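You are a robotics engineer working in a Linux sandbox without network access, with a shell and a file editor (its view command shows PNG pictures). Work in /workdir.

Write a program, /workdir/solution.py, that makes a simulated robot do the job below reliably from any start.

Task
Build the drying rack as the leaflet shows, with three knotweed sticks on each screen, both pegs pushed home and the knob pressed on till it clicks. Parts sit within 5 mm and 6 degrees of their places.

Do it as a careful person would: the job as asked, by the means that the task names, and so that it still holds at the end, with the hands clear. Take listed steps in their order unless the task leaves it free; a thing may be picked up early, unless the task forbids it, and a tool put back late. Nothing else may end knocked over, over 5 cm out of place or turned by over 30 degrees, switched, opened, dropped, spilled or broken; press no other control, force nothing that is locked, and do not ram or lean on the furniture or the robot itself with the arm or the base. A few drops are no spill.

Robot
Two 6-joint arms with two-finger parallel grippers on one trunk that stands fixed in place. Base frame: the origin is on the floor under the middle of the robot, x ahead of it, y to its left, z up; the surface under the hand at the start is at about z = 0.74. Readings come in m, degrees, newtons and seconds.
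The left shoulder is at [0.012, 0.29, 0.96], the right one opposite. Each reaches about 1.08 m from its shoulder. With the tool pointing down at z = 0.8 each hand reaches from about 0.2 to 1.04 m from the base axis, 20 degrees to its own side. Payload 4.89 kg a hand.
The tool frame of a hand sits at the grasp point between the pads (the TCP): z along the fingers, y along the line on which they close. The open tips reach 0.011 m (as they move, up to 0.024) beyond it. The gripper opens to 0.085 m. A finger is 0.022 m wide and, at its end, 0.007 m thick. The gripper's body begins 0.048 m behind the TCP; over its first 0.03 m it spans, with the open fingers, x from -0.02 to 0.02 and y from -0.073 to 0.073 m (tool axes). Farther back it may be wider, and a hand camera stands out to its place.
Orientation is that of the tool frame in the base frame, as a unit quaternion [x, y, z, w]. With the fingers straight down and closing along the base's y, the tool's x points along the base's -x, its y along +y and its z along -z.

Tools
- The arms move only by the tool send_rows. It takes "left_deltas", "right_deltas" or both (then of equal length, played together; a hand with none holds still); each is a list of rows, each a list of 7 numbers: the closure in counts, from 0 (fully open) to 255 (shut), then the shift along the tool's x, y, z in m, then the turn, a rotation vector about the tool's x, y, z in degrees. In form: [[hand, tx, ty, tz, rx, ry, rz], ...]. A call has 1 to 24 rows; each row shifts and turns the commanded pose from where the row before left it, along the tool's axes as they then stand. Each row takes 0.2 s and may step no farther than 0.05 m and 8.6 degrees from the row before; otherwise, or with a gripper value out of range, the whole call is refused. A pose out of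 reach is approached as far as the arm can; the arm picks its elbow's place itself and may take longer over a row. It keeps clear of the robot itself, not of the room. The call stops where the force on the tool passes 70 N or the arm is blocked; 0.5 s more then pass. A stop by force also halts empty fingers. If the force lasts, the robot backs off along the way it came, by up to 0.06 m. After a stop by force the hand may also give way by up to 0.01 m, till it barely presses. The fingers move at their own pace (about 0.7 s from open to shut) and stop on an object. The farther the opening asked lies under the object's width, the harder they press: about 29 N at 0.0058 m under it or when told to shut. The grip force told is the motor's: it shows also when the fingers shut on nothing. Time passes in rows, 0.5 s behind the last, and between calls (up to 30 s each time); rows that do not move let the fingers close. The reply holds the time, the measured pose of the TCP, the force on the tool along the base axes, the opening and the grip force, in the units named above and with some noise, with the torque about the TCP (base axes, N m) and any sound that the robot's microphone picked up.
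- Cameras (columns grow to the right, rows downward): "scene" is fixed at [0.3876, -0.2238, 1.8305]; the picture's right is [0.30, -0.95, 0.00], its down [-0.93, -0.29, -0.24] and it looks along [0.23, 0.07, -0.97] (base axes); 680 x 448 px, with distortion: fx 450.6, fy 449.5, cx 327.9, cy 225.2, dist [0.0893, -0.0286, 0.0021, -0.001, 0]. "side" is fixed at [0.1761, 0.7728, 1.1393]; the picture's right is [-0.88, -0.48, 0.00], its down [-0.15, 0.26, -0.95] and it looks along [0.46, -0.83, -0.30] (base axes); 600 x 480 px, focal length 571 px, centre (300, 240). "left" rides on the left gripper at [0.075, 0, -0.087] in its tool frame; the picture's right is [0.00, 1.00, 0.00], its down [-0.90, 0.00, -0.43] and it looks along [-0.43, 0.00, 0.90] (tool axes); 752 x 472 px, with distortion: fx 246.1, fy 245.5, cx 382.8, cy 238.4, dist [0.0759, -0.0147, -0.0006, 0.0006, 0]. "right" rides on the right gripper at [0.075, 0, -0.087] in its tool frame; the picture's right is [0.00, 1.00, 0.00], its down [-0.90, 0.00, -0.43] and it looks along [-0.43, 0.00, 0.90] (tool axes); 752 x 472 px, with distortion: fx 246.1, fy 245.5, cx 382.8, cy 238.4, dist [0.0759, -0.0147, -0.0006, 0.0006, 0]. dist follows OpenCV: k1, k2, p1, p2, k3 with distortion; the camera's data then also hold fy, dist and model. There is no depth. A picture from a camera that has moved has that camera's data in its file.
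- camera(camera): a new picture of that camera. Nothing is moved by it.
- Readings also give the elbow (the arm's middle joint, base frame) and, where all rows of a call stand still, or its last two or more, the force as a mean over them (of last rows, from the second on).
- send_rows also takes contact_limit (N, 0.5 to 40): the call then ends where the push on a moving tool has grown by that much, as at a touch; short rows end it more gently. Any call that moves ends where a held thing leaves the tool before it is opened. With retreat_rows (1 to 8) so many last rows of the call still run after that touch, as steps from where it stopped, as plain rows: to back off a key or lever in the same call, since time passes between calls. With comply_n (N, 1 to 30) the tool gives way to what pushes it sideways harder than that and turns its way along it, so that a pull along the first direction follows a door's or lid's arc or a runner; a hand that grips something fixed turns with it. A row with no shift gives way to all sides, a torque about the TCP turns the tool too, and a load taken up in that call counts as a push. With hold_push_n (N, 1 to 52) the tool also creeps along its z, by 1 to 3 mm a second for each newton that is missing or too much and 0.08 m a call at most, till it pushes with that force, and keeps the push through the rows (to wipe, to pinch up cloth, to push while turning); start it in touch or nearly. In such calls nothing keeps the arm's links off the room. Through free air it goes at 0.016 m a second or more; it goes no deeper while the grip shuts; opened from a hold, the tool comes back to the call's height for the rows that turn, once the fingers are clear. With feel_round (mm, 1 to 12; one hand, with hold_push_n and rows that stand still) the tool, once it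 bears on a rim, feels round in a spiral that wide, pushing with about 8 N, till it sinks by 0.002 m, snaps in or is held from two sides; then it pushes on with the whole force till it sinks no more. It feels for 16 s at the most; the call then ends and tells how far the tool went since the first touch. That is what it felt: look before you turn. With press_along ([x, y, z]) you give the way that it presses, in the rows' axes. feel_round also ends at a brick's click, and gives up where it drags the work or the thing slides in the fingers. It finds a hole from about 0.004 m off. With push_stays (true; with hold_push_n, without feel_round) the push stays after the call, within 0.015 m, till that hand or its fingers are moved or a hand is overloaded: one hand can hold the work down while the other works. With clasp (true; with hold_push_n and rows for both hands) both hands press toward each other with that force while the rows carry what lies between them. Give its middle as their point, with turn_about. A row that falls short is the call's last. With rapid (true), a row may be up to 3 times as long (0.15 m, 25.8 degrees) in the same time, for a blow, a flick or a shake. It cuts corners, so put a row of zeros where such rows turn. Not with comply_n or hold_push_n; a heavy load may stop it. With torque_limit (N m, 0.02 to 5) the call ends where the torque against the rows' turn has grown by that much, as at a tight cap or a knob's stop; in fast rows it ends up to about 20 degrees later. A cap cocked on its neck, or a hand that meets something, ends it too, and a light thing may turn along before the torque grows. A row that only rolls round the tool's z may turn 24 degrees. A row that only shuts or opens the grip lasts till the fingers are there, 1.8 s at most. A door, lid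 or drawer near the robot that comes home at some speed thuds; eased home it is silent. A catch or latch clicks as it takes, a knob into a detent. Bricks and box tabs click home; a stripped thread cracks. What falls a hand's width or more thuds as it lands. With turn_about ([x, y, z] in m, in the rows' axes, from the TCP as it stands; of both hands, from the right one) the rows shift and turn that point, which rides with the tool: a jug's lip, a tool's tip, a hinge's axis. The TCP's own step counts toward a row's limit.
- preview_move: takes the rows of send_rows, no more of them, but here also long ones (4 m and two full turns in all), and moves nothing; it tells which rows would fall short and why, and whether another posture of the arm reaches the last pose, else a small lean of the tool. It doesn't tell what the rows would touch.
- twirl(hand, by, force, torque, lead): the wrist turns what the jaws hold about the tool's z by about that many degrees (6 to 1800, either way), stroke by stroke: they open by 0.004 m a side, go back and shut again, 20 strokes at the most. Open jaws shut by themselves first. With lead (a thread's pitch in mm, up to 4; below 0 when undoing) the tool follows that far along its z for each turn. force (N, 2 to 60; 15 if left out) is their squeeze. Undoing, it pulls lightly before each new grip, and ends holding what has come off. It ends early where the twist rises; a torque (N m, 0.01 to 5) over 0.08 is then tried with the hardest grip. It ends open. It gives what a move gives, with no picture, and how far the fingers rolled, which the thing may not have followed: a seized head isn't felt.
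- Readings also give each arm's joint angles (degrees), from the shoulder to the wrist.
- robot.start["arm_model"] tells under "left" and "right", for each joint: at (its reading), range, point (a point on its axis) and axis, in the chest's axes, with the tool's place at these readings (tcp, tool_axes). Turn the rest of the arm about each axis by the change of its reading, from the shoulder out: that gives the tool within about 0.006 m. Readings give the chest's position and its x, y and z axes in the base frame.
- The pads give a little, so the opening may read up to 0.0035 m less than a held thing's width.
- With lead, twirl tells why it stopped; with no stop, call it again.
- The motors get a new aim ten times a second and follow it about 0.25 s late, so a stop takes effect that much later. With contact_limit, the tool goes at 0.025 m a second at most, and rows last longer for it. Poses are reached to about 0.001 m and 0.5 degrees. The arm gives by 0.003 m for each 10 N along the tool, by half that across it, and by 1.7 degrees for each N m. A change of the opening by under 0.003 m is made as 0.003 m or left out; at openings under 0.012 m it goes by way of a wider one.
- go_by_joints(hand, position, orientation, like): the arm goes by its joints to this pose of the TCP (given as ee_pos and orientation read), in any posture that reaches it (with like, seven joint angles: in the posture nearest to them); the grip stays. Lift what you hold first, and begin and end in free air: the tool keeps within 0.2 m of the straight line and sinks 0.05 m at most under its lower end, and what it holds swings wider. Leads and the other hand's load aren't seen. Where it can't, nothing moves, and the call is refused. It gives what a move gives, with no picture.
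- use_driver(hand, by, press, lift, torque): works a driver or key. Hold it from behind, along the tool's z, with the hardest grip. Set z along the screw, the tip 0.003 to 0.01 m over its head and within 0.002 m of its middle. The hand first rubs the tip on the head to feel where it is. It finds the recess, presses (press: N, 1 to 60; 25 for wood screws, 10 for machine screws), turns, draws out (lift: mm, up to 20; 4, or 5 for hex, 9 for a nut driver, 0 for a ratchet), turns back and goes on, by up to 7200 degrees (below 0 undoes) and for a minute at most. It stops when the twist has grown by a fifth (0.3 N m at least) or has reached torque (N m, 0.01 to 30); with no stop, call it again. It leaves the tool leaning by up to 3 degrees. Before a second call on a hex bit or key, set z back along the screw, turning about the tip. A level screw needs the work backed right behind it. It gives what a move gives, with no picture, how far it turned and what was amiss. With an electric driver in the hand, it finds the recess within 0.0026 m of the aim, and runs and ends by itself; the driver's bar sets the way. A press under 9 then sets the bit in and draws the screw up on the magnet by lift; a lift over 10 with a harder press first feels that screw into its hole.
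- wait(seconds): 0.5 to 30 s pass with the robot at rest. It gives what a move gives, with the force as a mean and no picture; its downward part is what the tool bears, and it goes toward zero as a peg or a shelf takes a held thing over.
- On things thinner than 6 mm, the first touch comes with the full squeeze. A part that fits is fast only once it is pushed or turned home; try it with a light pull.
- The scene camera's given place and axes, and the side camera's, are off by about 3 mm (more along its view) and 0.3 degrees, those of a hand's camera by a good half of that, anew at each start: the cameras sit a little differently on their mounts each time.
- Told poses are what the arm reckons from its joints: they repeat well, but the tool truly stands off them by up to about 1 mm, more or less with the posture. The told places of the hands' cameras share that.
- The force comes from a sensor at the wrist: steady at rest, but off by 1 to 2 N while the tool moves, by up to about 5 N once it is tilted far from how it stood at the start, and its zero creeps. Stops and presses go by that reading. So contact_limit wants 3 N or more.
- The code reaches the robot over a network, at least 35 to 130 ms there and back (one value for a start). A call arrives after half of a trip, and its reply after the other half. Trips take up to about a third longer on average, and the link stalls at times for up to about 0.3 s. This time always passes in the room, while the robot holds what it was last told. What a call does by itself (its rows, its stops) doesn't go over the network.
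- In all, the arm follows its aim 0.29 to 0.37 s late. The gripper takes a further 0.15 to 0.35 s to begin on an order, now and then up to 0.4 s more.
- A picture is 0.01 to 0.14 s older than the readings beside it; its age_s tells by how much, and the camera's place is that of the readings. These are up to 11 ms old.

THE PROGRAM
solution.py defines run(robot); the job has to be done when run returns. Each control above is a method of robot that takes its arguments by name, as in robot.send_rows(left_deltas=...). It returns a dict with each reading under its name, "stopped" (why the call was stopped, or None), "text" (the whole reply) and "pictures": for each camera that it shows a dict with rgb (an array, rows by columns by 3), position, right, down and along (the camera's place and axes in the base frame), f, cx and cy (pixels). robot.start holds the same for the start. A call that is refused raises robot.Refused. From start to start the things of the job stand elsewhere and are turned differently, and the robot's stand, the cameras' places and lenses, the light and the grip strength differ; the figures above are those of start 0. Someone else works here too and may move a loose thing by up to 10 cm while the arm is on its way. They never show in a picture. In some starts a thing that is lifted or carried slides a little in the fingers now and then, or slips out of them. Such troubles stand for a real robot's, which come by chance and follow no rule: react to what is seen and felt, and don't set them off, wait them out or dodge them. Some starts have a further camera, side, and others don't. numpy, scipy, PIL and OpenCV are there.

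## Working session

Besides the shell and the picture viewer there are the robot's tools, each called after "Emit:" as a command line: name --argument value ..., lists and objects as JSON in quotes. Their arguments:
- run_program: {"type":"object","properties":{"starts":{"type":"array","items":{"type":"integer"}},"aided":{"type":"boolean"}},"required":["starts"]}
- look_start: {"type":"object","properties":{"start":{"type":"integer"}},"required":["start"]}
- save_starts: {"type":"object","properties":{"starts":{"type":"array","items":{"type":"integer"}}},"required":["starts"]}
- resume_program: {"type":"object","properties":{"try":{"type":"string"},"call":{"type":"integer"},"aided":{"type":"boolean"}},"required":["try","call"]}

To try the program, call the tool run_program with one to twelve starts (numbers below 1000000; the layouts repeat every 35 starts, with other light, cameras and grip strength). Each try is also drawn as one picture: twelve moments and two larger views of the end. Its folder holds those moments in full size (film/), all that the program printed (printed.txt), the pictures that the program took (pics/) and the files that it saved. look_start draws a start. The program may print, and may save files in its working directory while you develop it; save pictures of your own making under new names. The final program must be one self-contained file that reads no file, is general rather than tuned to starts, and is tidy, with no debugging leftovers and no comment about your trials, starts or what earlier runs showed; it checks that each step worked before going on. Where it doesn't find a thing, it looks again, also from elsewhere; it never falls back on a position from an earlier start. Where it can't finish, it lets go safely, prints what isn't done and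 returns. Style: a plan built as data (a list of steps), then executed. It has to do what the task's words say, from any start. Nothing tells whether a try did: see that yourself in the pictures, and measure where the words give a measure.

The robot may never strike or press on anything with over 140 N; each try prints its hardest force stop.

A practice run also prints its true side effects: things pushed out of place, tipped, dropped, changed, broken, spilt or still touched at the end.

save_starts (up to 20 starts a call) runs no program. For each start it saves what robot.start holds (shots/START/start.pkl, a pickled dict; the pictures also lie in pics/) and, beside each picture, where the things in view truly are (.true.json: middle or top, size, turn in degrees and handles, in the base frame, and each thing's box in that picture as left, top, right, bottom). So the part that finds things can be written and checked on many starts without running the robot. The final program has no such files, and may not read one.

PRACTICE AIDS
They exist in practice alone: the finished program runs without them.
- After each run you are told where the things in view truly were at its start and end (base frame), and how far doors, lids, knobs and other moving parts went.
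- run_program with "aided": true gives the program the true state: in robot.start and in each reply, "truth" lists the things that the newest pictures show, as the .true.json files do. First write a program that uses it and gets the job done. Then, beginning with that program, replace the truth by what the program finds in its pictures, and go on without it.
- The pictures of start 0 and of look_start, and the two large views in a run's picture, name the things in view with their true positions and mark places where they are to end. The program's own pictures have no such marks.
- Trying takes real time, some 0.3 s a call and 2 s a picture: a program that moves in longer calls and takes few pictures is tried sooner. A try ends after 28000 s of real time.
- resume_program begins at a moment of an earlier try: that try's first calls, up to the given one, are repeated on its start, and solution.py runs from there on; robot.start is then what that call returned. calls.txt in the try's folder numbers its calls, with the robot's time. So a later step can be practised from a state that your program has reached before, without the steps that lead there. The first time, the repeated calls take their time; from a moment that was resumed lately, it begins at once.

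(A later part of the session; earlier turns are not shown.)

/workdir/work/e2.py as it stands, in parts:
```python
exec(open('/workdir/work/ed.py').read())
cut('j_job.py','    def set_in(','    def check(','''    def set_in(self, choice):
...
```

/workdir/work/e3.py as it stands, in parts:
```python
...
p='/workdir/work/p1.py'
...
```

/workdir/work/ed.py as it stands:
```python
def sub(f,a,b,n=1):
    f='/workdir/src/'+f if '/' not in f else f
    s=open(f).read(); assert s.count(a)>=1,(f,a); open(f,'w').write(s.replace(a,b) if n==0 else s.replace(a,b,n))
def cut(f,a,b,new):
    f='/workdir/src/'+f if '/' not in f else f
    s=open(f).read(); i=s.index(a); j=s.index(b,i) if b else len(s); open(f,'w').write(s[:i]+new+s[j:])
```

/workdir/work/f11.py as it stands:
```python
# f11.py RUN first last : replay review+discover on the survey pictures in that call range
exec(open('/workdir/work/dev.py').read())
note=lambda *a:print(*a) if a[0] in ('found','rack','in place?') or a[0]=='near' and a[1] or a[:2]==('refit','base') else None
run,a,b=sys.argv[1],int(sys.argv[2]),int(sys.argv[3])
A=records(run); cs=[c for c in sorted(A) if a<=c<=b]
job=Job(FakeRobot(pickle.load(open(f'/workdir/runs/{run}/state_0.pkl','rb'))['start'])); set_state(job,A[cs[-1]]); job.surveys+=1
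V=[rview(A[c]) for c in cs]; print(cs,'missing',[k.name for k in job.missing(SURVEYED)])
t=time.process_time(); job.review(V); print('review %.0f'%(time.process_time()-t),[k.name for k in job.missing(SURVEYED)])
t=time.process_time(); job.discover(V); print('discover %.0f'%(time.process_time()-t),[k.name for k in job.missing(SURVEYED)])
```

```bash
cd /workdir && cat src/g_world.py src/h_choose.py
```

```text
# ---------------------------------------------------------------------------
# What is known of the table, and where the arms may go in it
# ---------------------------------------------------------------------------

ROOM_WANTED = (1.4, 0.3, -1.0)
NO_ROOM = -2.5


@dataclass(eq=False)
class Thing:
    """A thing on the table. Once it is part of the rack it has the name and the place of its step.

    done:    the actions that it has been through
    tried:   the ways in which it has been taken from where it lies
    misfit:  whether it has been found not to sit in its place
    strayed: whether it has been lost from sight, so that it may lie in any way
    """
    kind: Kind
    T: np.ndarray
    name: str = ""
    place: np.ndarray | None = None
    done: set = field(default_factory=set)
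    tried: list = field(default_factory=list)
    misfit: bool = False
    strayed: bool = False

    @property
    def placed(self):
        return self.kind.shape, self.T

    @property
    def middle(self):
        return apply(self.T, self.kind.shape.middle)

    @property
    def rise(self):
        """How many millimetres its lowest point is above the mats."""
        return (apply(self.T, self.kind.shape.skeleton)[:, 2].min() - MAT_Z) / MM

    @property
    def raised(self):
        """Whether it lies in the rack or on top of another thing."""
        return self.rise > 4

    @property
    def toppled(self):
        return self.kind is side_kind and self.T[2, 2] < 0.9

    def near(self, T):
        return np.linalg.norm(apply(T, self.kind.shape.middle) - self.middle) < 0.01

    def fills(self, T):
        """Whether it takes up much the same space as it would at pose T."""
        shape = self.kind.shape
        return shape.distances(apply(inv(T) @ self.T, shape.skeleton)).min(1).max() < 6 * MM

    def seen_at(self, T):
        """What is known of a thing no longer holds once it has been moved."""
        if not self.near(T):
            self.tried, self.done, self.misfit = [], set(), False
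        self.T = T

    def come_loose(self):
        self.name, self.done, self.misfit, self.strayed = "", set(), True, True


def level(T):
    """The base's pose, standing flat on the table."""
    return pose((*T[:2, 3], TABLE_Z - BASE.low[2])) @ turn(Z, heading(T[:, 0]))


def facing(T):
    """The pose of an empty base, with the long side that is nearer the robot as its front."""
    return level(T if T[:2, 1] @ (1, -0.6) > 0 else T @ HALF_TURN)


class World:
    def __init__(self):
        self.things = []
        self.fixtures = [(TABLE, pose((0, 0, TABLE_Z)))]

    def placed(self, *without):
        return [thing.placed for thing in self.things if thing not in without] + self.fixtures

    def loose(self, kind):
        return [thing for thing in self.things if thing.kind is kind and not thing.name]

    def built(self):
        return {thing.name: thing for thing in self.things if thing.name}

    def count(self, kind):
        return sum(thing.kind is kind for thing in self.things)

    def tall(self, *without):
        return [thing.placed for thing in self.things if thing not in without
                and (thing.kind in (side_kind, leaflet_kind) or thing.name not in ("", "base"))]

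    def holders(self):
        return [T for shape, T in self.fixtures if shape is SIDE_HOLDER]

    def ledges(self):
        """Where a dropped part may have come to rest above the table: the rise in millimetres, and the area."""
        tops = {side_kind: SIDE_HEIGHT, screen_kind: 6, rail_kind: 12}
        rises = {28 + thing.place[2, 3] / MM + tops[thing.kind] for thing in self.built().values() if thing.kind in tops}
        return [(14, WORK_AREA), (28, WORK_AREA), *((rise, around(self.built()["base"].middle, 0.16)) for rise in rises)]

    def add(self, thing):
        """A side that stands up has its holder under it, and one of the mats bears the cleats for the sticks."""
        kind, T = thing.kind, thing.T
        if kind is side_kind and not thing.toppled and len(self.holders()) < 2 and not any(map(thing.near, self.holders())):
            self.fixtures.append((SIDE_HOLDER, T))
        if kind is mat_kinds[1]:
            self.fixtures.append((CLEATS, T))
        if kind is base_kind:
            thing.name, thing.place, thing.T = "base", np.eye(4), facing(T)
        self.things.append(thing)

    def move_rack(self, T):
        self.built()["base"].seen_at(T)
        for thing in self.built().values():
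            thing.T = T @ thing.place

    def in_rack(self, thing):
        middle = apply(inv(self.built()["base"].T), thing.middle)
        return middle[2] > 0 and np.abs(middle[:2]).max() < 0.13

    def spread(self):
        """The frame amid the two mats and the half sizes of the area that they span: there the table is sure to be."""
        mats = [thing for thing in self.things if thing.kind in mat_kinds]
        if len(mats) < 2:
            return pose((*self.built()["base"].middle[:2], MAT_Z)), np.array([0.145, 0.2])
        return pose((*(mats[0].middle + mats[1].middle)[:2] / 2, MAT_Z), mats[0].T[:3, :3]), np.array([0.145, 0.42])

    def keeps_over_table(self, points):
        """Whether a way comes no nearer the table's front and ends than it must."""
        frame, size = self.spread()
        x, y, _ = apply(inv(frame), np.array(points)).T
        beyond = np.maximum(-x - size[0], np.abs(y) - size[1])
        return beyond.max() < max(-0.05, beyond[0], beyond[-1]) + 0.015

    def foreseen(self, steps):
        """The world as it will be after the steps, with no part lying about."""
        later = copy.copy(self)
        later.things = [thing for thing in self.things if thing.kind not in HANDLING]
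        for step in (step for step in steps if step.action == "fit"):
            later.things.append(Thing(step.kind, later.target(step), step.name, step.place))
        return later

    def target(self, step):
        """Where a step's part is to end, as its hosts stand now; without hosts its place is in the robot's frame."""
        hosts = [self.built()[name] for name in step.hosts]
        poses = [host.T @ inv(host.place) @ step.place for host in hosts] or [step.place]
        return between(poses[0], poses[-1], 0.5)


def clearance(shapes, T, obstacles, enough):
    return min((gap(shape, T, other, U, enough) for shape in shapes for other, U in obstacles), default=enough)


def arm_clearance(arm, q, obstacles):
    bones = arm.chain.bones(q)
    least = 1.0
    for shape, T in obstacles:
        if apply(T, shape.middle)[2] + shape.radius > bones[:, 2].min() - 0.08:
            least = min(least, shape.distances(apply(inv(T), bones)).min() - 0.05)
    return least


def room(arm, poses, opening, obstacles):
    """How freely the hand passes through the poses, in millimetres; bulkier links need more room than the tips."""
    tips, body = hand_shapes(round(opening))
    least = (max(ROOM_WANTED) + 0.1) * MM
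    for T in poses:
        q = arm.chain.solve(T)
        if q is None or least < NO_ROOM * MM:
            return -np.inf
        least = min(least, clearance([tips], T, obstacles, least), clearance([body], T, obstacles, least + 3 * MM) - 3 * MM,
                    arm_clearance(arm, q, obstacles) - 3 * MM)
    return least / MM


def detours(start, goal):
    """Lists of poses to go by: none, then ever higher ones, then ones nearer the robot."""
    yield []
    top = max(start[2, 3], goal[2, 3])
    rng = np.random.default_rng(0)
    tries = [(rise, np.zeros(3)) for rise in (0, 0.03, 0.06, 0.1, 0.15, 0.2)]
    tries += [(rng.uniform(0, 0.2), rng.uniform((-0.25, -0.15, 0), (0.02, 0.15, 0.15))) for _ in range(60)]
    for rise, aside in tries:
        up, over = (pose((0, 0, top + rise - T[2, 3])) @ T for T in (start, goal))
        if not aside.any():
            yield from ([up], [over], [up, over])
        else:
            yield [up, pose(aside) @ between(up, over, 0.5), over]
            yield [pose(aside) @ start, pose(aside) @ goal]


def routes(arm, goal, obstacles):
    """Lists of poses that take the hand and its load to the goal through free air, by way of the joints."""
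    bodies = [(shape, np.eye(4)) for shape in arm.shapes] + ([(arm.load.kind.shape, arm.in_hand)] if arm.load else [])

    def free(q, enough):
        T = arm.chain.forward(q)[0]
        return min(arm_clearance(arm, q, obstacles) + 0.01,
                   *(clearance([shape], T @ inside, obstacles, enough) for shape, inside in bodies))

    first, last = arm.chain.solve(arm.T), arm.chain.solve(goal)
    if last is None:
        raise Setback("a pose is out of reach")
    first = arm.joints if first is None else first
    ends = [(T[:3, 3], free(q, 0.025) - MM) for T, q in ((arm.T, first), (goal, last))]
    for margin, pace in ((0.025, 2), (0.012, 2), (0.0045, 1)):
        for stops in detours(arm.T, goal):
            corners = [first, *map(arm.chain.solve, stops), last]
            if any(q is None for q in corners):
                continue
            path = []
            for a, b in zip(corners, corners[1:]):
                distance, angle = apart(arm.chain.forward(a)[0], arm.chain.forward(b)[0])
                count = int(max(distance / 20, angle / 3.5, np.degrees(np.abs(b - a).max()) / 3.5)) + 1
                path += list(np.linspace(a, b, 2 * (count // 2) + 3)[1:])
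            poses = [arm.chain.forward(q)[0] for q in path]
            needs = [min(margin, *(spare + 0.15 * np.linalg.norm(T[:3, 3] - end) for end, spare in ends)) for T in poses]
            order = sorted(range(len(path)), key=lambda k: k % 4)
            if all(free(path[k], needs[k] + MM) >= needs[k] for k in order):
                yield [*poses[pace - 1:-1:pace], goal]


# ---------------------------------------------------------------------------
# Choosing a part, a hand and a grasp
# ---------------------------------------------------------------------------

@dataclass
class Choice:
    """One way to do a step. `origin` is the part as it lay when it was taken."""
    step: Step
    thing: Thing
    arm: Arm
    grasp: Grasp
    spin: int
    opening: float
    seat: np.ndarray
    origin: Thing | None = None

    @property
    def taking(self):
        return self.thing.T @ HANDLING[self.thing.kind].spins[self.spin] @ self.grasp.hold

    def way(self, world):
        return way(world, self.step, self.seat, self.arm.in_hand)


def way(world, step, seat, in_hand):
    """The tool's poses on a part's way in, down to its seat."""
    target = world.target(step)
    return [target @ offset @ seat @ inv(in_hand) for offset in (*step.way_in, np.eye(4))]


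def aside(poses, along_pads, across_pads):
    """The tool's poses on a way in, shifted by so many millimetres at right angles to that way."""
    closing = poses[0][:3, 1]
    along = unit(np.cross(poses[0][:3, 3] - poses[-1][:3, 3], closing))
    return [shift(*(along_pads * along + across_pads * closing)) @ T for T in poses]


def lifted(thing, T):
    """The tool's pose once it has lifted a thing from T; a toppled side may swing down in the fingers."""
    return shift(z=190 if thing.toppled else HOVER) @ T


def seat_room(world, step, arm, seat, in_hand, width, things):
    poses = way(world, step, seat, in_hand)
    poses = [*swept(*poses, stride=25)[::-1], *swept(poses[-1], poses[-1] @ shift(z=-step.way_out), stride=25)]
    return room(arm, poses, width + HANDLING[step.kind].release, world.placed(*things))


def pick_room(world, thing, arm, T, opening):
    return room(arm, [*swept(T, T @ shift(z=-HOVER), stride=17), lifted(thing, T)], opening, world.placed(thing))


def choose(world, arms, step, things, rooms=ROOM_WANTED):
    """The handiest of the best grasps that have room both where a part lies and where it is to go; or None.

    A group of grasps that has been tried twice goes to the back of the queue.
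    """
    handling, target = HANDLING[step.kind], world.target(step)
    alone = things if len(things) == 1 else ()
    tried = [earlier for thing in things for earlier in thing.tried]
    repeats = [sum(earlier.grasp in group for earlier in tried) for group in handling.grasps]
    habits = Counter((earlier.arm, earlier.spin) for earlier in tried)

    @lru_cache(maxsize=None)
    def setting(arm, grasp, s):
        return seat_room(world, step, arm, step.seats[s], inv(grasp.hold), grasp.width, alone)

    @lru_cache(maxsize=None)
    def taking(thing, arm, grasp, p, opening):
        return pick_room(world, thing, arm, thing.T @ handling.spins[p] @ grasp.hold, opening)

    @lru_cache(maxsize=None)
    def options(rank):
        found = []
        for grasp, arm in itertools.product(handling.grasps[rank], arms):
            picks = [(thing, p, arm.chain.solve(thing.T @ spin @ grasp.hold))
                     for thing in things for p, spin in enumerate(handling.spins)]
            picks = [pick for pick in picks if pick[2] is not None]
            for s, seat in enumerate(step.seats if picks else ()):
                last = arm.chain.solve(target @ seat @ grasp.hold)
                found += [(arm.effort(first, last) + 3 * (s // 2) + p // 2 + 5 * habits[arm, p], thing, arm, grasp, p, s)
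                          for thing, p, first in picks if last is not None]
        return sorted(found, key=lambda option: option[0])

    queue = itertools.product(range(len(repeats)), rooms)
    for rank, wanted in sorted(queue, key=lambda pair: repeats[pair[0]] // 2 + 1.5 * (pair[1] < 0)):
        for _, thing, arm, grasp, p, s in options(rank):
            for opening in (grasp.width + slack for slack in handling.slack[-(repeats[rank] % 2):]):
                if taking(thing, arm, grasp, p, opening) >= wanted and setting(arm, grasp, s) >= wanted:
                    note("choice", arm.name, "wanted", wanted, "rank", rank, grasp.camera, grasp.lean, "spin", p, "opening", opening, "seat", s)  # dev
                    return Choice(step, thing, arm, grasp, p, opening, step.seats[s])
    return None


def best_seat(world, choice):
    """A seat that has room for the part as it really sits in the fingers; if at all possible, the same way round."""
    step, arm = choice.step, choice.arm
    seats = sorted([choice.seat, *step.seats], key=lambda seat: apart(seat, choice.seat)[1] > 30)
    rooms = []
    for seat in seats:
        if rooms and max(rooms) > (NO_ROOM if apart(seat, choice.seat)[1] > 30 else 0):
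            break
        rooms.append(seat_room(world, step, arm, seat, arm.in_hand, choice.grasp.width, [arm.load]))
    if max(rooms) < NO_ROOM:
        raise Setback(f"the {step.kind.name} sits badly in the fingers")
    return seats[int(np.argmax(rooms))]


def rest_of(poses, T):
    """What is left of a way for a tool that is on it already; nothing if it is not."""
    path = swept(*poses, stride=4)
    nearest = min(range(len(path) - 1), key=lambda k: apart(path[k], T)[0])
    return path[nearest:] if max(apart(path[nearest], T)) < 7 else []


def way_off(world, step, arm):
    """Poses that bring a part into the open from where it was taken: straight up, or back along its way in."""
    axes, obstacles = world.target(step)[:3, :3], world.placed(arm.load)
    ways = [[lifted(arm.load, arm.T)]]
    if world.in_rack(arm.load):
        ways.insert(0, [pose(axes @ offset[:3, 3]) @ arm.T for offset in step.way_in[::-1]])
    return max(ways, key=lambda poses: min(clearance([arm.load.kind.shape], T @ arm.in_hand, obstacles, -2 * MM)
                                           for T in swept(arm.T, *poses, stride=8)))


def choose_approach(world, arms, target, holds, opening, thing):
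    """The first of the holds on a target that an empty hand can come to, and the handiest arm for it."""
    for wanted, hold in itertools.product(ROOM_WANTED, holds):
        path = swept(target @ hold, target @ hold @ shift(z=-HOVER), stride=17)
        able = [arm for arm in arms if room(arm, path, opening, world.placed(thing)) >= wanted]
        if able:
            return min(able, key=lambda arm: arm.effort(arm.chain.solve(path[0]))), hold
    raise Setback(f"no hand can get at the {thing.kind.name}")


def vantage(world, arm, thing):
    """The tool's pose from which its camera sees most of a thing, and from another side than now."""
    shape, middle = thing.kind.shape, thing.middle
    points = apply(thing.T, shape.points[::1 + len(shape.points) // 60])
    others, options = world.placed(thing), []
    for bearing, tilt, distance in itertools.product(range(0, 360, 30), (20, 40, 60), (230, 350)):
        eye = pose(middle) @ turn(Z, bearing) @ turn(Y, -tilt) @ turn(X, 180) @ turn(Z, 90) @ shift(z=-distance)
        tool = eye @ inv(CAMERA_MOUNT)
        change = np.linalg.norm(np.cross(eye[:3, 2], unit(middle - (arm.T @ CAMERA_MOUNT)[:3, 3])))
        seen = first_hits(eye[:3, 3], points - eye[:3, 3], others) > 0.99
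        options.append((seen.mean() + 0.3 * change - 0.001 * apart(arm.T, tool)[1] - 0.005 * distance, tool))
    for _, tool in sorted(options, key=lambda option: -option[0]):
        if room(arm, [tool, tool @ shift(z=25)], arm.opening, world.placed()) > 0:
            return tool
    raise Setback(f"the {thing.kind.name} cannot be looked at")


def hemmed_in(world, arms, thing, wanted=max(ROOM_WANTED)):
    """Whether no hand has the wanted room to take a thing."""
    handling = HANDLING[thing.kind]
    rooms = (pick_room(world, thing, arm, thing.T @ spin @ grasp.hold, grasp.width + handling.slack[-1])
             for group in handling.grasps for grasp in group for spin in handling.spins for arm in arms)
    return not any(spare >= wanted for spare in rooms)


def free_places(world, thing, lie):
    """Level frames on the mats and between them where a thing has room to lie; the most open ones first."""
    shape, others = thing.kind.shape, world.placed(thing)
    frame, size = world.spread()
    depth, width = size - 0.8 * shape.radius
    grid = itertools.product(np.linspace(-depth, depth, 13), np.linspace(-width, width, 61), [0])
    points = np.vstack([apply(frame, np.array(list(grid))), (*thing.middle[:2], MAT_Z)])
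    spare = np.min([other.box_distance(apply(inv(T), points)) - 0.02 * (other is BASE)
                    for other, T in others if other not in (TABLE, *MATS)], 0)
    while spare.max() > 0.02:
        point = points[spare.argmax()]
        spare[np.linalg.norm(points - point, axis=1) < 0.03] = 0
        on_mat = any((np.abs(apply(inv(T), point)) < mat.high - 0.02)[:2].all() for mat, T in others if mat in MATS)
        for angle in (0, 180, 90, -90, 45, -45, 135, -135):
            place = pose((*point[:2], MAT_Z if on_mat else TABLE_Z), frame[:3, :3]) @ turn(Z, angle)
            if all(gap(shape, shift(z=3) @ place @ lie, other, T) > (2 if other.plain else 8) * MM for other, T in others):
                yield place


def laying_down(kind, place, lie):
    return Step("lay down", kind.name, kind, place, (), (shift(z=55), shift(z=30)), (lie,), push=3.5, short=10)


def choose_relay(world, arms, step, thing):
    """A way to lay a thing down somewhere else, from where it can be taken for the step; or None.

    It is laid the usual way up, else more nearly so than now, else as it lies now.
    """
    if hemmed_in(world, arms, thing, min(ROOM_WANTED)):
        return None
    kind, later = thing.kind, world.foreseen(PLAN[:PLAN.index(step)])
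    usual, *lies = (lying(kind.shape, pose(rotation=T[:3, :3]), on=0)
                    for rest in kind.rests if not rest.fixed for T in rest.poses)
    up, now = usual[2, :3], thing.T[2, :3]
    lies = [usual, *(lie for lie in lies if lie[2, :3] @ up < 0.5 and (lie[2, :3] @ up > now @ up + 0.5 or lie[2, :3] @ now > 0.8))]
    lies.sort(key=lambda lie: -round(lie[2, :3] @ up))
    places = (place for place in itertools.islice(free_places(world, thing, usual), 32)
              if choose(later, arms, step, [Thing(kind, place @ usual)], ROOM_WANTED[:2]))
    choices = (choose(world, arms, laying_down(kind, place, lie), [thing])
               for lie, good in zip(lies, itertools.tee(places, len(lies))) for place in good)
    return next(filter(None, choices), None)


def choose_return(world, choice):
    """A way to get rid of the part in hand: back where it lay or to a free place; a side goes into a holder."""
    thing, arm, origin = choice.thing, choice.arm, choice.origin
    lie = lying(thing.kind.shape, pose(rotation=origin.T[:3, :3]), on=0)
    places = free_places(world, thing, lie)
    if thing.kind is side_kind:
        lie, others = np.eye(4), [other for other in world.loose(side_kind) if other is not thing]
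        places = (T @ end for T in world.holders() if not any(other.near(T) for other in others) for end in EITHER_WAY)
    own = [] if origin.raised or origin.toppled else [origin.T @ inv(lie)]
    for place in itertools.chain(own, itertools.islice(places, 48)):
        step = laying_down(thing.kind, place, lie)
        if seat_room(world, step, arm, lie, arm.in_hand, choice.grasp.width, [thing]) > NO_ROOM:
            return replace(choice, step=step, seat=lie)
    raise Setback(f"the {thing.kind.name} cannot be put down")
```

```bash
cd /workdir && ls runs | grep -E "^02[89]" | tr '\n' ' '; cat work/lg.sh; grep -n "SETBACK" runs/029_start211/log.txt | head -20; ls runs/029_start211/pics | tr '\n' ' ' | cut -c1-1500
```

```text
028_start194 028_start196 028_start197 028_start198 028_start199 028_start201 028_start202 028_start203 028_start204 028_start205 028_start207 028_start209 029_start210 029_start211 029_start212 029_start215 029_start220 029_start222 029_start226 029_start230 #!/bin/bash
# compact log: lg.sh RUN [pattern]
grep -E "${2:-STEP|choice|seated|INSEAT|check|STOP|TEXT|SETBACK|END|Error|Traceback}" /workdir/runs/$1/log.txt | cut -c1-${3:-170}
123:[63] SETBACK fit the second side the side has slipped out of the fingers
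789:[344] SETBACK fit the rail the rail has slipped out of the fingers
835:[381] SETBACK fit the rail the rail is not where it was
942:[472] SETBACK fit the rail the rail is not where it was
1049:[563] SETBACK fit the rail the rail is not where it was
1156:[654] SETBACK fit the rail the rail is not where it was
1263:[745] SETBACK fit the rail the rail is not where it was
1370:[836] SETBACK fit the rail the rail is not where it was
1477:[927] SETBACK fit the rail the rail is not where it was
1584:[1018] SETBACK fit the rail the rail is not where it was
1691:[1109] SETBACK fit the rail the rail is not where it was
000_left.json 000_left.png 000_right.json 000_right.png 000_scene.json 000_scene.png 000_side.json 000_side.png 006_left.json 006_left.png 009_left.json 009_left.png 012_left.json 012_left.png 020_right.json 020_right.png 024_right.json 024_right.png 027_right.json 027_right.png 031_right.json 031_right.png 036_right.json 036_right.png 042_right.json 042_right.png 046_right.json 046_right.png 048_right.json 048_right.png 053_right.json 053_right.png 059_right.json 059_right.png 064_right.json 064_right.png 070_right.json 070_right.png 074_right.json 074_right.png 084_left.json 084_left.png 087_left.json 087_left.png 090_left.json 090_left.png 097_right.json 097_right.png 1002_right.json 1002_right.png 1005_right.json 1005_right.png 1008_right.json 1008_right.png 1011_right.json 1011_right.png 1014_right.json 1014_right.png 1019_left.json 1019_left.png 101_right.json 101_right.png 1022_left.json 1022_left.png 1025_left.json 1025_left.png 1031_right.json 1031_right.png 1034_right.json 1034_right.png 1037_right.json 1037_right.png 1040_right.json 1040_right.png 1043_right.json 1043_right.png 1048_left.json 1048_left.png 104_right.json 104_right.png 1051_left.json 1051_left.png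 1054_left.json 1054_left.png 1060_right.json 1060_right.png 1063_right.json 1063_right.png 1066_right.json 1066_right.png 1069_right.json 1069_right.png 1072_right.json 1072_right.png 1078_left.json 1078_left.png 107_right.json 107_right.png 1083_left.json 1083_left.png 1086_left.json 1086_left.png 1089_le
```

```bash
cd /workdir && cat work/dev.py && cat src/z_dev.py && cat work/v2.py
```

```text
import sys,json,glob,time,pickle,os
for _f in sorted(glob.glob('/workdir/src/*.py')): exec(compile(open(_f).read(),_f,'exec'))
np.set_printoptions(precision=3,suppress=True,linewidth=170)
def load(f,opening=85):
    f=f.replace('.png','').replace('.json','')
    d=json.load(open(f+'.json')); d['rgb']=cv2.imread(f+'.png')[:,:,::-1]; v=View(d); v.name=f
    if 'left' in f or 'right' in f: v.blockers=[(sh,v.T@inv(CAMERA_MOUNT)) for sh in hand_shapes(opening)]
    return v
def truth(s):
    T={}
    for c in ['scene','left','right','side']:
        try: d=json.load(open(f'/workdir/shots/{s}/pics/000_{c}.true.json'))
        except: continue
        for t in d['things']: T[(t['name'],tuple(t['centre']))]=t
    return list(T.values())
def img(v): return np.clip(255*(v.rgb/255)**0.8,0,255).astype(np.uint8)[:,:,::-1].copy()
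def draw(shape,T,views,others=(),tile=400,pad=15,text=""):
    ims=[]
    for v in views:
        o=Outline(shape,T,v,others,3,saturation)
        if not len(o.local): continue
        lo=o.pixels.min(0)-pad; hi=o.pixels.max(0)+pad; s=tile/(hi-lo).max()
        A=np.array([[s,0,-lo[0]*s],[0,s,-lo[1]*s]])
        im=cv2.warpAffine(img(v),A,(tile,tile),flags=cv2.INTER_CUBIC)
        for p,b in zip((o.pixels-lo)*s,o.bare): cv2.circle(im,(int(p[0]*8),int(p[1]*8)),7,(255,0,0) if b else (0,255,255),-1,cv2.LINE_AA,3)
        cv2.putText(im,text,(3,14),0,0.45,(0,0,255),1)
        ims.append(im)
    return ims
def tiles(ims,cols,out='/workdir/work/m.png'):
    ims=ims+[0*ims[0]]*(-len(ims)%cols)
    cv2.imwrite(out,np.vstack([np.hstack(ims[i:i+cols]) for i in range(0,len(ims),cols)]))
def survey(s): return [load(f) for f in sorted(glob.glob(f'/workdir/runs/007_start{s}/pics/*.png')) if 'scene' not in f and 'side' not in f and '000_' not in f]
def calib(V):
    for h in ('left','right'):
        W=[v for v in V if h in v.name]
        if W:
            m=calibrated_mount(W)
            for v in W: v.T=v.T@inv(CAMERA_MOUNT)@m
    return V
def records(run):
    out=[]
    with open(f'/workdir/runs/{run}/views.pkl','rb') as f:
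        while True:
            try: out.append(pickle.load(f))
            except EOFError: break
    pics=sorted(p for p in glob.glob(f'/workdir/runs/{run}/pics/*.png') if '000_' not in p and ('left' in p or 'right' in p))
    pics=pics[len(pics)-len(out):]
    for r,p in zip(out,pics):
        r['file']=p
    return {r['call']:r for r in out}
def rview(r):
    v=load(r['file']); a=r['arms'][r['arm']=='right']
    v.told=v.T
    v.T=r['T']@(CAMERA_MOUNT if a['mount'] is None else a['mount']); v.blockers=[(s,r['T']) for s in hand_shapes(round(r['opening']))]
    return v
def rworld(r):
    w=World(); w.things=[Thing(KINDS[k],T,n,p) for k,T,n,p in r['things']]; w.fixtures+=[(SIDE_HOLDER,T) for T in r['fixtures']]+[(CLEATS,t.T) for t in w.things if t.kind is mat_kinds[1]]
    return w
def show(T): return f"{(T[:3,3]*1000).round(1).tolist()} r{np.degrees(rotvec(T)).round(2).tolist()}"
def overlay(v,placed,box=None,scale=3,others=()):
    im=img(v)
    if box is None: box=(0,0,*v.size)
    x0,y0,x1,y1=box
    im=cv2.resize(im[y0:y1,x0:x1],None,fx=scale,fy=scale,interpolation=cv2.INTER_CUBIC)
    for k,(s,T) in enumerate(placed):
        o=Outline(s,T,v,[*others,*placed[:k],*placed[k+1:]],3,saturation)
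        for p,b in zip((o.pixels+0.5-(x0,y0))*scale-0.5,o.bare): cv2.circle(im,(int(p[0]*8),int(p[1]*8)),7,(255,0,0) if b else (0,255,255),-1,cv2.LINE_AA,3)
    return im
class FakeRobot:
    Refused=KeyError
    def __init__(s,start): s.start=start
def job_at(path):
    st=pickle.load(open(path,'rb')); job=Job(FakeRobot(st['start'])); set_state(job,st); DEV['job']=job; return job
def stepn(name): return next(s for s in PLAN if s.name.startswith(name))
def layout_views(s):
    if s<12: return calib(survey(s))
    run=glob.glob(f'/workdir/runs/0[12][90]_start{s}')[0].split('/')[-1]
    arms=pickle.load(open(f'/workdir/work/lay/{s}.pkl','rb'))['arms']; V=[]
    for r in records(run).values():
        r['arms']=arms; V.append(rview(r))
    return V


# ---- dev harness (not in the final build) ----
import os, pickle, time, json, traceback
_LOG = None
_CALLS = [0]
_T0 = time.time()
DEV = {}
np.set_printoptions(precision=3, suppress=True, linewidth=200, legacy="1.25")
KINDS = [side_kind, leaflet_kind, *mat_kinds, base_kind, rail_kind, screen_kind, stick_kind, knob_kind, holder_kind, peg_kind]


def note(*a):
    global _LOG
    if _LOG is None:
        _LOG = open("log.txt", "w")
    print(f"[{_CALLS[0]}]", *a, file=_LOG, flush=True)


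def brief(r, old=None):
    s = f"e{r.edges:.2f} c{r.colour:.2f} n{r.count} at {(r.T[:3, 3] * 1000).round(1).tolist()} h{heading(r.T[:, 0]):.1f}"
    if old is not None:
        s += f" d{((r.T[:3, 3] - old[:3, 3]) * 1000).round(1).tolist()} r{np.degrees(rotvec(r.T @ inv(old))).round(1).tolist()}"
    return s


def log_move(arm, rows, options, goal):
    r = arm.reply
    sound = [l for l in r["text"].splitlines() if any(w in l.lower() for w in ("sound", "click", "thud", "heard", "fell", "short"))]
    e = (arm.T[:3, 3] - goal[:3, 3]) * 1000
    note("  mv", arm.name[0], len(rows), options or "", "t", r["time_s"], (arm.T[:3, 3] * 1000).round(1).tolist(), "err", e.round(1).tolist(), round(apart(arm.T, goal)[1], 2),
         "F", arm.reading("force").tolist(), "w", round(arm.opening, 1), "M", arm.reading("moment").tolist(), "STOP " + r["stopped"][:90] if r["stopped"] else "")
    extra = [l for l in r["text"].splitlines() if not l.startswith(("time_s", "left_", "right_", "chest", "stopped in row")) and "joints allow" not in l]
    if extra:
        note("  TEXT", *extra)


def log_view(arm, view):
    told = view.T @ inv(CAMERA_MOUNT)
    note("  pic", arm.name[0], "told-tool", ((told[:3, 3] - arm.T[:3, 3]) * 1000).round(2).tolist(), round(apart(told, arm.T)[1], 2))
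    job = DEV["job"]
    with open("views.pkl", "ab") as f:
        pickle.dump(dict(call=_CALLS[0], arm=arm.name, T=arm.T, opening=arm.opening, **state_of(job)), f)


def state_of(job):
    w = job.world
    return dict(things=[(KINDS.index(t.kind), t.T, t.name, t.place) for t in w.things], fixtures=w.holders(),
                done=[set(t.done) for t in w.things], surveys=job.surveys, arms=[dict(asked=a.asked, mount=a.mount, in_hand=a.in_hand,
                                                load=w.things.index(a.load) if a.load in w.things else None) for a in job.arms])


def set_state(job, s):
    w = job.world
    w.things = [Thing(KINDS[k], T, name, place) for k, T, name, place in s["things"]]
    w.fixtures[1:] = [(SIDE_HOLDER, T) for T in s["fixtures"]] + [(CLEATS, t.T) for t in w.things if t.kind is mat_kinds[1]]
    job.surveys = s["surveys"]
    job.stale = False
    for t, done in zip(w.things, s.get("done") or [{"fit", "make room round"} if t.name and len(w.built()) > 1 else set() for t in w.things]):
        t.done = set(done)
    for a, d in zip(job.arms, s["arms"]):
        a.asked, a.mount, a.in_hand = d["asked"], d["mount"], d["in_hand"]
        a.load = None if d["load"] is None else w.things[d["load"]]


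def checkpoint(job, step):
    note("STEP", step, "cpu %.0f real %.0f" % (time.process_time(), time.time() - _T0))
    pickle.dump(dict(state_of(job), start=DEV["start"]), open(f"state_{_CALLS[0]}.pkl", "wb"))
    if DEV.get("until") == str(step):
        raise KeyboardInterrupt


def restore(job):
    DEV["job"] = job
    if "resume" in DEV:
        set_state(job, DEV["resume"])
    return "resume" in DEV


class Counting:
    def __init__(self, robot):
        self._r, self.start, self.Refused = robot, dict(robot.start), robot.Refused

    def __getattr__(self, name):
        def call(*a, **k):
            _CALLS[0] += 1
            return getattr(self._r, name)(*a, **k)
        return call


_run = run


def install_drops():
    """Opens the fingers on purpose at some moments of some carries."""
    start = int(os.getcwd().split("start")[-1])
    rng = np.random.default_rng(start)
    fits = [s for s in PLAN if s.action == "fit"]
    names = DEV["drops"].split(",")
    names = [names[k] for k in rng.permutation(len(names))[:int(DEV.get("ndrops", 3))]]
    plan = {}
    for name in names:
        steps = [s for s in fits if s.kind.name == name and s not in plan]
        plan[steps[rng.integers(len(steps))]] = (rng.choice(["lift", "travel", "travel", "travel", "near"]), rng.uniform(0.1, 1))
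    note("DROPS", [(str(s), p) for s, p in plan.items()])
    send, seen = Arm.send, Counter()

    def dropping(self, twists, **options):
        job = DEV["job"]
        step = job.carrying.step if job.carrying and self.load else None
        if step in plan and np.any(twists):
            phase, share = plan[step]
            seen[step] += 1
            now = "lift" if seen[step] == 1 else "near" if options else "travel"
            if now == phase or now == "near":
                del plan[step]
                k = max(1, int(share * len(twists)))
                if len(twists) < 4:
                    twists, k = [t / 4 for t in twists for _ in range(4)], max(1, int(share * 4 * len(twists)))
                asked = self.asked
                rows = self.rows(twists[:k + 1])[f"{self.name}_deltas"][:24]
                for row in rows[max(k - 1, 0):]:
                    row[0] = max(0, row[0] - 30)
                self.reply = self.robot.send_rows(**{f"{self.name}_deltas": rows})
                self.aim = self.T
                note("DROP", step, phase, round(share, 2), (self.T[:3, 3] * 1000).round().tolist(), "thud" if "thud" in self.reply["text"] else "")
                return send(self, [np.zeros(6)] * 6) or send(self, [np.zeros(6)])
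        return send(self, twists, **options)
    Arm.send = dropping


def run(robot):
    robot = Counting(robot)
    if os.path.exists("/workdir/work/dev.json"):
        DEV.update(json.load(open("/workdir/work/dev.json")))
    if DEV.get("state"):
        DEV["resume"] = pickle.load(open(DEV["state"], "rb"))
        _CALLS[0] = int(DEV["state"].split("_")[-1][:-4])
        first = DEV["resume"]["start"]
        now = dict(robot.start)
        _init = Arm.__init__

        def init(self, r, name):
            r.start = first
            _init(self, r, name)
            self.reply = now
            self.aim = self.T
        Arm.__init__ = init
        DEV["start"] = first
    else:
        DEV["start"] = {k: v for k, v in robot.start.items() if k != "pictures"}
    if DEV.get("drops"):
        install_drops()
    try:
        if DEV.get("script"):
            exec(open(DEV["script"]).read(), dict(globals(), robot=robot))
        else:
            _run(robot)
    except KeyboardInterrupt:
        pass
    except Exception:
        note(traceback.format_exc())
        print(traceback.format_exc()[-300:])
    note("END cpu %.0f real %.0f" % (time.process_time(), time.time() - _T0))
exec(open('/workdir/work/dev.py').read())
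# v2.py RUN:call[r]:x0,y0,x1,y1 ...
ims=[]
for a in sys.argv[1:]:
    run,c,*bx=a.split(':'); A=records(run); bx=eval(bx[0]) if bx else (140,0,612,472); sc=480/(bx[2]-bx[0])
    raw=c.endswith('r'); r=A[int(c.rstrip('r'))]; v=rview(r); w=rworld(r)
    im=overlay(v,[] if raw else [t.placed for t in w.things if not t.kind.shape.plain],bx,sc); cv2.putText(im,a[4:],(3,20),0,0.6,(0,0,255),2); ims.append(cv2.resize(im,(480,480)))
tiles(ims,min(3,len(ims)))
```

```bash
cd /workdir && sed -n 780,836p runs/029_start211/log.txt | cut -c1-190 | grep -v "pic "
```

```text
[339]   mv r 1  t 601.6 [611.0, -464.7, 772.9] err [-0.0, -0.0, -0.3] 0.4 F [0.2, 0.2, 0.5] w 44.0 M [-0.03, 0.01, 0.02] 
[340]   mv r 2  t 602.8 [611.2, -464.8, 823.0] err [0.2, -0.1, 0.1] 0.0 F [-0.1, -0.1, -1.5] w 44.0 M [0.01, 0.0, -0.02] 
[341] refit rail e0.76 c0.92 n263 at [610.8, -464.8, 798.4] h-179.7 d[-0.4, -0.1, 0.0] r[-0.0, 0.4, -0.0]
[341] refit rail e0.76 c0.92 n263 at [610.8, -464.8, 798.4] h-179.7 d[-0.4, -0.1, -0.0] r[-0.0, 0.4, -0.0]
[341] refit rail e0.76 c0.92 n263 at [610.8, -464.8, 798.4] h-179.7 d[-0.4, -0.1, 0.0] r[-0.0, 0.4, -0.0]
[341] load [ 0.4  0.1  0.   0.  -0.4 -0. ] 0.76
[343] DROP fit the rail travel 0.94 [676.0, -144.0, 998.0] 
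[344]   mv r 6  t 609.8 [675.5, -143.9, 997.6] err [0.0, 0.0, 0.0] 0.0 F [-0.1, -0.2, -0.1] w 37.6 M [0.01, -0.02, 0.01] 
[344] SETBACK fit the rail the rail has slipped out of the fingers
[344] STEP fit the rail cpu 154 real 1071
[346]   mv r 23  t 615.3 [357.9, -699.2, 1098.0] err [-2.1, 0.8, -2.0] 0.51 F [0.1, 0.0, -0.1] w 37.6 M [0.0, 0.03, 0.0] 
[348]   mv l 10  t 618.1 [388.7, 250.1, 1060.0] err [-1.3, 0.1, 0.0] 0.51 F [0.4, 0.0, 0.1] w 25.3 M [-0.01, 0.07, -0.01] 
[349]   mv l 1  t 619.8 [388.6, 250.0, 1060.0] err [-0.9, -0.0, 0.0] 0.2 F [0.4, -0.2, -0.1] w 84.8 M [0.04, 0.06, 0.01] 
[352]   mv l 9  t 622.5 [689.7, 249.5, 1058.9] err [-0.3, -0.5, -1.1] 0.11 F [0.7, 0.1, -0.3] w 84.8 M [0.0, 0.09, -0.02] 
[355]   mv l 8  t 625.2 [648.9, -39.8, 1060.3] err [-1.1, 0.2, 0.3] 0.26 F [0.1, 0.2, 0.0] w 84.8 M [-0.03, 0.03, 0.01] 
[358]   mv l 24  t 630.9 [444.5, 589.2, 1119.5] err [0.1, -0.0, -1.2] 0.23 F [0.2, 0.0, -0.1] w 84.8 M [0.01, 0.05, 0.01] 
[359]   mv l 3  t 632.2 [360.4, 619.7, 1099.7] err [0.4, -0.3, -0.3] 0.26 F [0.5, 0.2, -0.4] w 84.8 M [0.0, 0.07, 0.02] 
[361]   mv r 10  t 635.0 [370.3, -669.7, 1059.8] err [0.3, 0.3, -0.2] 0.11 F [0.2, -0.5, 0.5] w 37.6 M [0.08, 0.03, 0.0] 
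[362]   mv r 1  t 636.9 [370.3, -669.9, 1059.8] err [0.2, -0.0, -0.1] 0.12 F [0.3, -0.7, 0.2] w 85.1 M [0.09, 0.04, 0.0] 
[365]   mv r 9  t 639.8 [690.2, -649.8, 1059.6] err [0.2, 0.2, -0.4] 0.15 F [-0.5, 0.1, -0.3] w 85.1 M [-0.03, -0.07, -0.01] 
[368]   mv r 9  t 642.4 [710.3, -329.6, 1058.5] err [0.3, 0.4, -1.5] 0.16 F [0.1, -0.4, -0.1] w 85.1 M [0.07, 0.0, 0.01] 
[371]   mv r 9  t 645.1 [390.0, -250.2, 1060.4] err [-0.0, -0.2, 0.4] 0.27 F [0.4, 0.3, 0.5] w 85.1 M [-0.05, 0.06, 0.01] 
[374]   mv r 8  t 648.5 [658.2, -166.7, 1060.0] err [-0.5, -1.7, 0.0] 0.19 F [-0.3, 0.0, -0.4] w 85.1 M [0.0, -0.04, 0.0] 
[375] rack e0.44 c0.00 n1057 at [672.3, -143.2, 772.5] h-173.7 d[-1.3, 0.9, 0.5] r[0.1, 0.2, -0.3]
[375] refit knob e0.81 c0.72 n270 at [592.8, 229.4, 765.0] h60.7 d[2.0, 0.4, -0.3] r[1.0, -0.6, -0.3]
[375] refit knob e0.82 c0.72 n272 at [592.8, 229.4, 765.2] h58.4 d[1.9, 0.4, 0.0] r[1.7, -1.4, -0.2]
[375] refit knob e0.41 c0.61 n219 at [581.8, 204.4, 763.3] h-119.7 d[-9.0, -24.6, -1.9] r[-1.3, -2.1, 178.1]
[375] settled e0.00 c0.00 n0 at [592.9, 229.4, 765.1] h60.7 d[0.0, 0.0, 0.1] r[-0.9, 0.6, -0.2]
[375] refit peg e0.61 c0.72 n384 at [489.1, 228.0, 754.4] h-91.7 d[-1.5, 2.8, 1.8] r[0.9, -0.6, -0.2]
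[375] refit peg e0.61 c0.72 n382 at [489.1, 228.1, 754.5] h-91.8 d[-1.5, 2.8, 1.9] r[1.4, -0.8, -0.3]
[375] refit peg e0.38 c0.50 n392 at [488.6, 219.0, 756.3] h88.7 d[-2.0, -6.3, 3.7] r[-0.3, 0.6, -179.8]
[375] settled e0.00 c0.00 n0 at [488.9, 228.0, 753.5] h-91.4 d[-0.2, -0.1, -0.9] r[-0.9, 0.4, 0.2]
[375] refit peg e0.63 c0.77 n337 at [545.9, 155.7, 753.5] h35.1 d[-1.4, 2.2, 0.1] r[0.7, 0.1, -2.0]
[375] refit peg e0.63 c0.77 n337 at [545.9, 155.7, 753.5] h35.1 d[-1.4, 2.2, 0.1] r[1.3, 0.1, -2.0]
[375] refit peg e0.41 c0.50 n321 at [553.4, 162.3, 753.6] h-147.4 d[6.1, 8.8, 0.3] r[-2.4, 2.1, 175.4]
[375] settled e0.00 c0.00 n0 at [545.9, 155.4, 753.0] h34.9 d[-0.0, -0.2, -0.5] r[-0.6, -0.0, -0.2]
[375] found rail e0.39 c0.80 n288 at [670.9, 585.5, 740.0] h-0.1
[375] choice left wanted 1.4 rank 0 0 0 spin 1 opening 60 seat 0
[376]   mv l 1  t 654.5 [360.8, 619.9, 1099.2] err [0.7, 0.0, -0.7] 0.28 F [0.2, -0.2, 0.1] w 60.0 M [0.06, 0.03, 0.0] 
[378]   mv r 20  t 659.3 [359.0, -699.3, 1102.5] err [-1.0, 0.7, 2.5] 0.32 F [0.7, -0.1, -0.3] w 85.1 M [0.01, 0.12, 0.01] 
[380]   mv l 12  t 662.8 [671.1, 585.5, 814.5] err [0.3, -0.0, -0.1] 0.32 F [0.4, -0.4, 0.0] w 60.0 M [0.05, 0.05, 0.0] 
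[381] refit rail e0.26 c0.13 n343 at [671.2, 591.1, 741.5] h-0.5 d[0.4, 5.6, 1.6] r[-0.1, -0.2, -0.4]
[381] refit rail e0.26 c0.13 n337 at [671.2, 591.2, 741.3] h-0.4 d[0.3, 5.7, 1.4] r[0.1, -0.6, -0.3]
[381] refit rail e0.26 c0.13 n343 at [671.3, 591.2, 741.6] h179.5 d[0.4, 5.7, 1.7] r[-0.1, -0.0, 179.6]
[381] near []
[381] SETBACK fit the rail the rail is not where it was
[381] STEP fit the rail cpu 160 real 1146
```

```bash
cd /workdir && time python work/f11.py 029_start211 345 375 2>&1 | cut -c1-200 | head -60
```

```text
[350, 353, 356, 363, 366, 369, 372, 375] missing ['rail']
rack e0.06 c0.00 n1026 at [674.1, -144.0, 772.0] h-172.8 d[0.4, 0.1, 0.0] r[-0.0, 0.0, 0.6]
review 35 ['rail', 'knob', 'peg']
in place? rail e0.07 c-0.03 n893 at [674.5, -145.0, 912.4] h-174.1 d[0.8, -1.0, -1.1] r[-1.8, 0.6, -0.6]
in place? first peg e0.06 c-0.03 n359 at [755.1, -134.1, 929.5] h-172.0 d[0.6, 0.6, 0.1] r[-1.8, 0.1, 1.4]
in place? first peg e0.08 c0.00 n311 at [745.7, -136.1, 929.4] h-174.6 d[1.1, -0.3, -0.0] r[0.6, -0.1, -1.2]
in place? second peg e0.04 c0.01 n335 at [596.1, -153.6, 929.4] h8.4 d[3.3, -0.2, -0.0] r[2.1, -0.2, 1.8]
in place? second peg e0.05 c0.06 n270 at [602.1, -152.5, 929.0] h7.1 d[-0.7, -0.2, -0.4] r[-0.0, 0.2, 0.5]
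found peg e0.51 c0.59 n43 at [1058.8, -329.4, 753.6] h146.0
discover 101 ['rail', 'knob', 'peg']
real	1m23.700s
user	2m15.263s
sys	0m1.646s
```

```bash
cd /workdir && python - <<'E'
exec(open('/workdir/work/ed.py').read())
s=open('work/dev.py').read()
s=s.replace("pics=sorted(p for p in glob.glob(f'/workdir/runs/{run}/pics/*.png') if '000_' not in p and ('left' in p or 'right' in p))","pics=sorted((p for p in glob.glob(f'/workdir/runs/{run}/pics/*.png') if '/000_' not in p and ('left' in p or 'right' in p)),key=lambda p:int(p.split('/')[-1].split('_')[0]))")
open('work/dev.py','w').write(s)
E
time python work/f11.py 029_start211 345 375 2>&1 | cut -c1-200 | head -60; python work/v2.py 029_start211:375r 029_start211:375 029_start211:369r
```

```text
[350, 353, 356, 363, 366, 369, 372, 375] missing ['rail']
rack e0.44 c0.00 n1057 at [672.3, -143.2, 772.5] h-173.7 d[-1.3, 0.9, 0.5] r[0.1, 0.2, -0.3]
review 3 ['rail']
in place? rail e0.23 c-0.23 n934 at [672.5, -141.0, 912.8] h-173.9 d[0.1, 2.2, -0.7] r[-1.2, 0.3, -0.2]
found rail e0.57 c0.55 n1129 at [678.1, -184.1, 914.1] h6.5
discover 20 []
real	0m14.775s
user	0m24.079s
sys	0m0.533s
```

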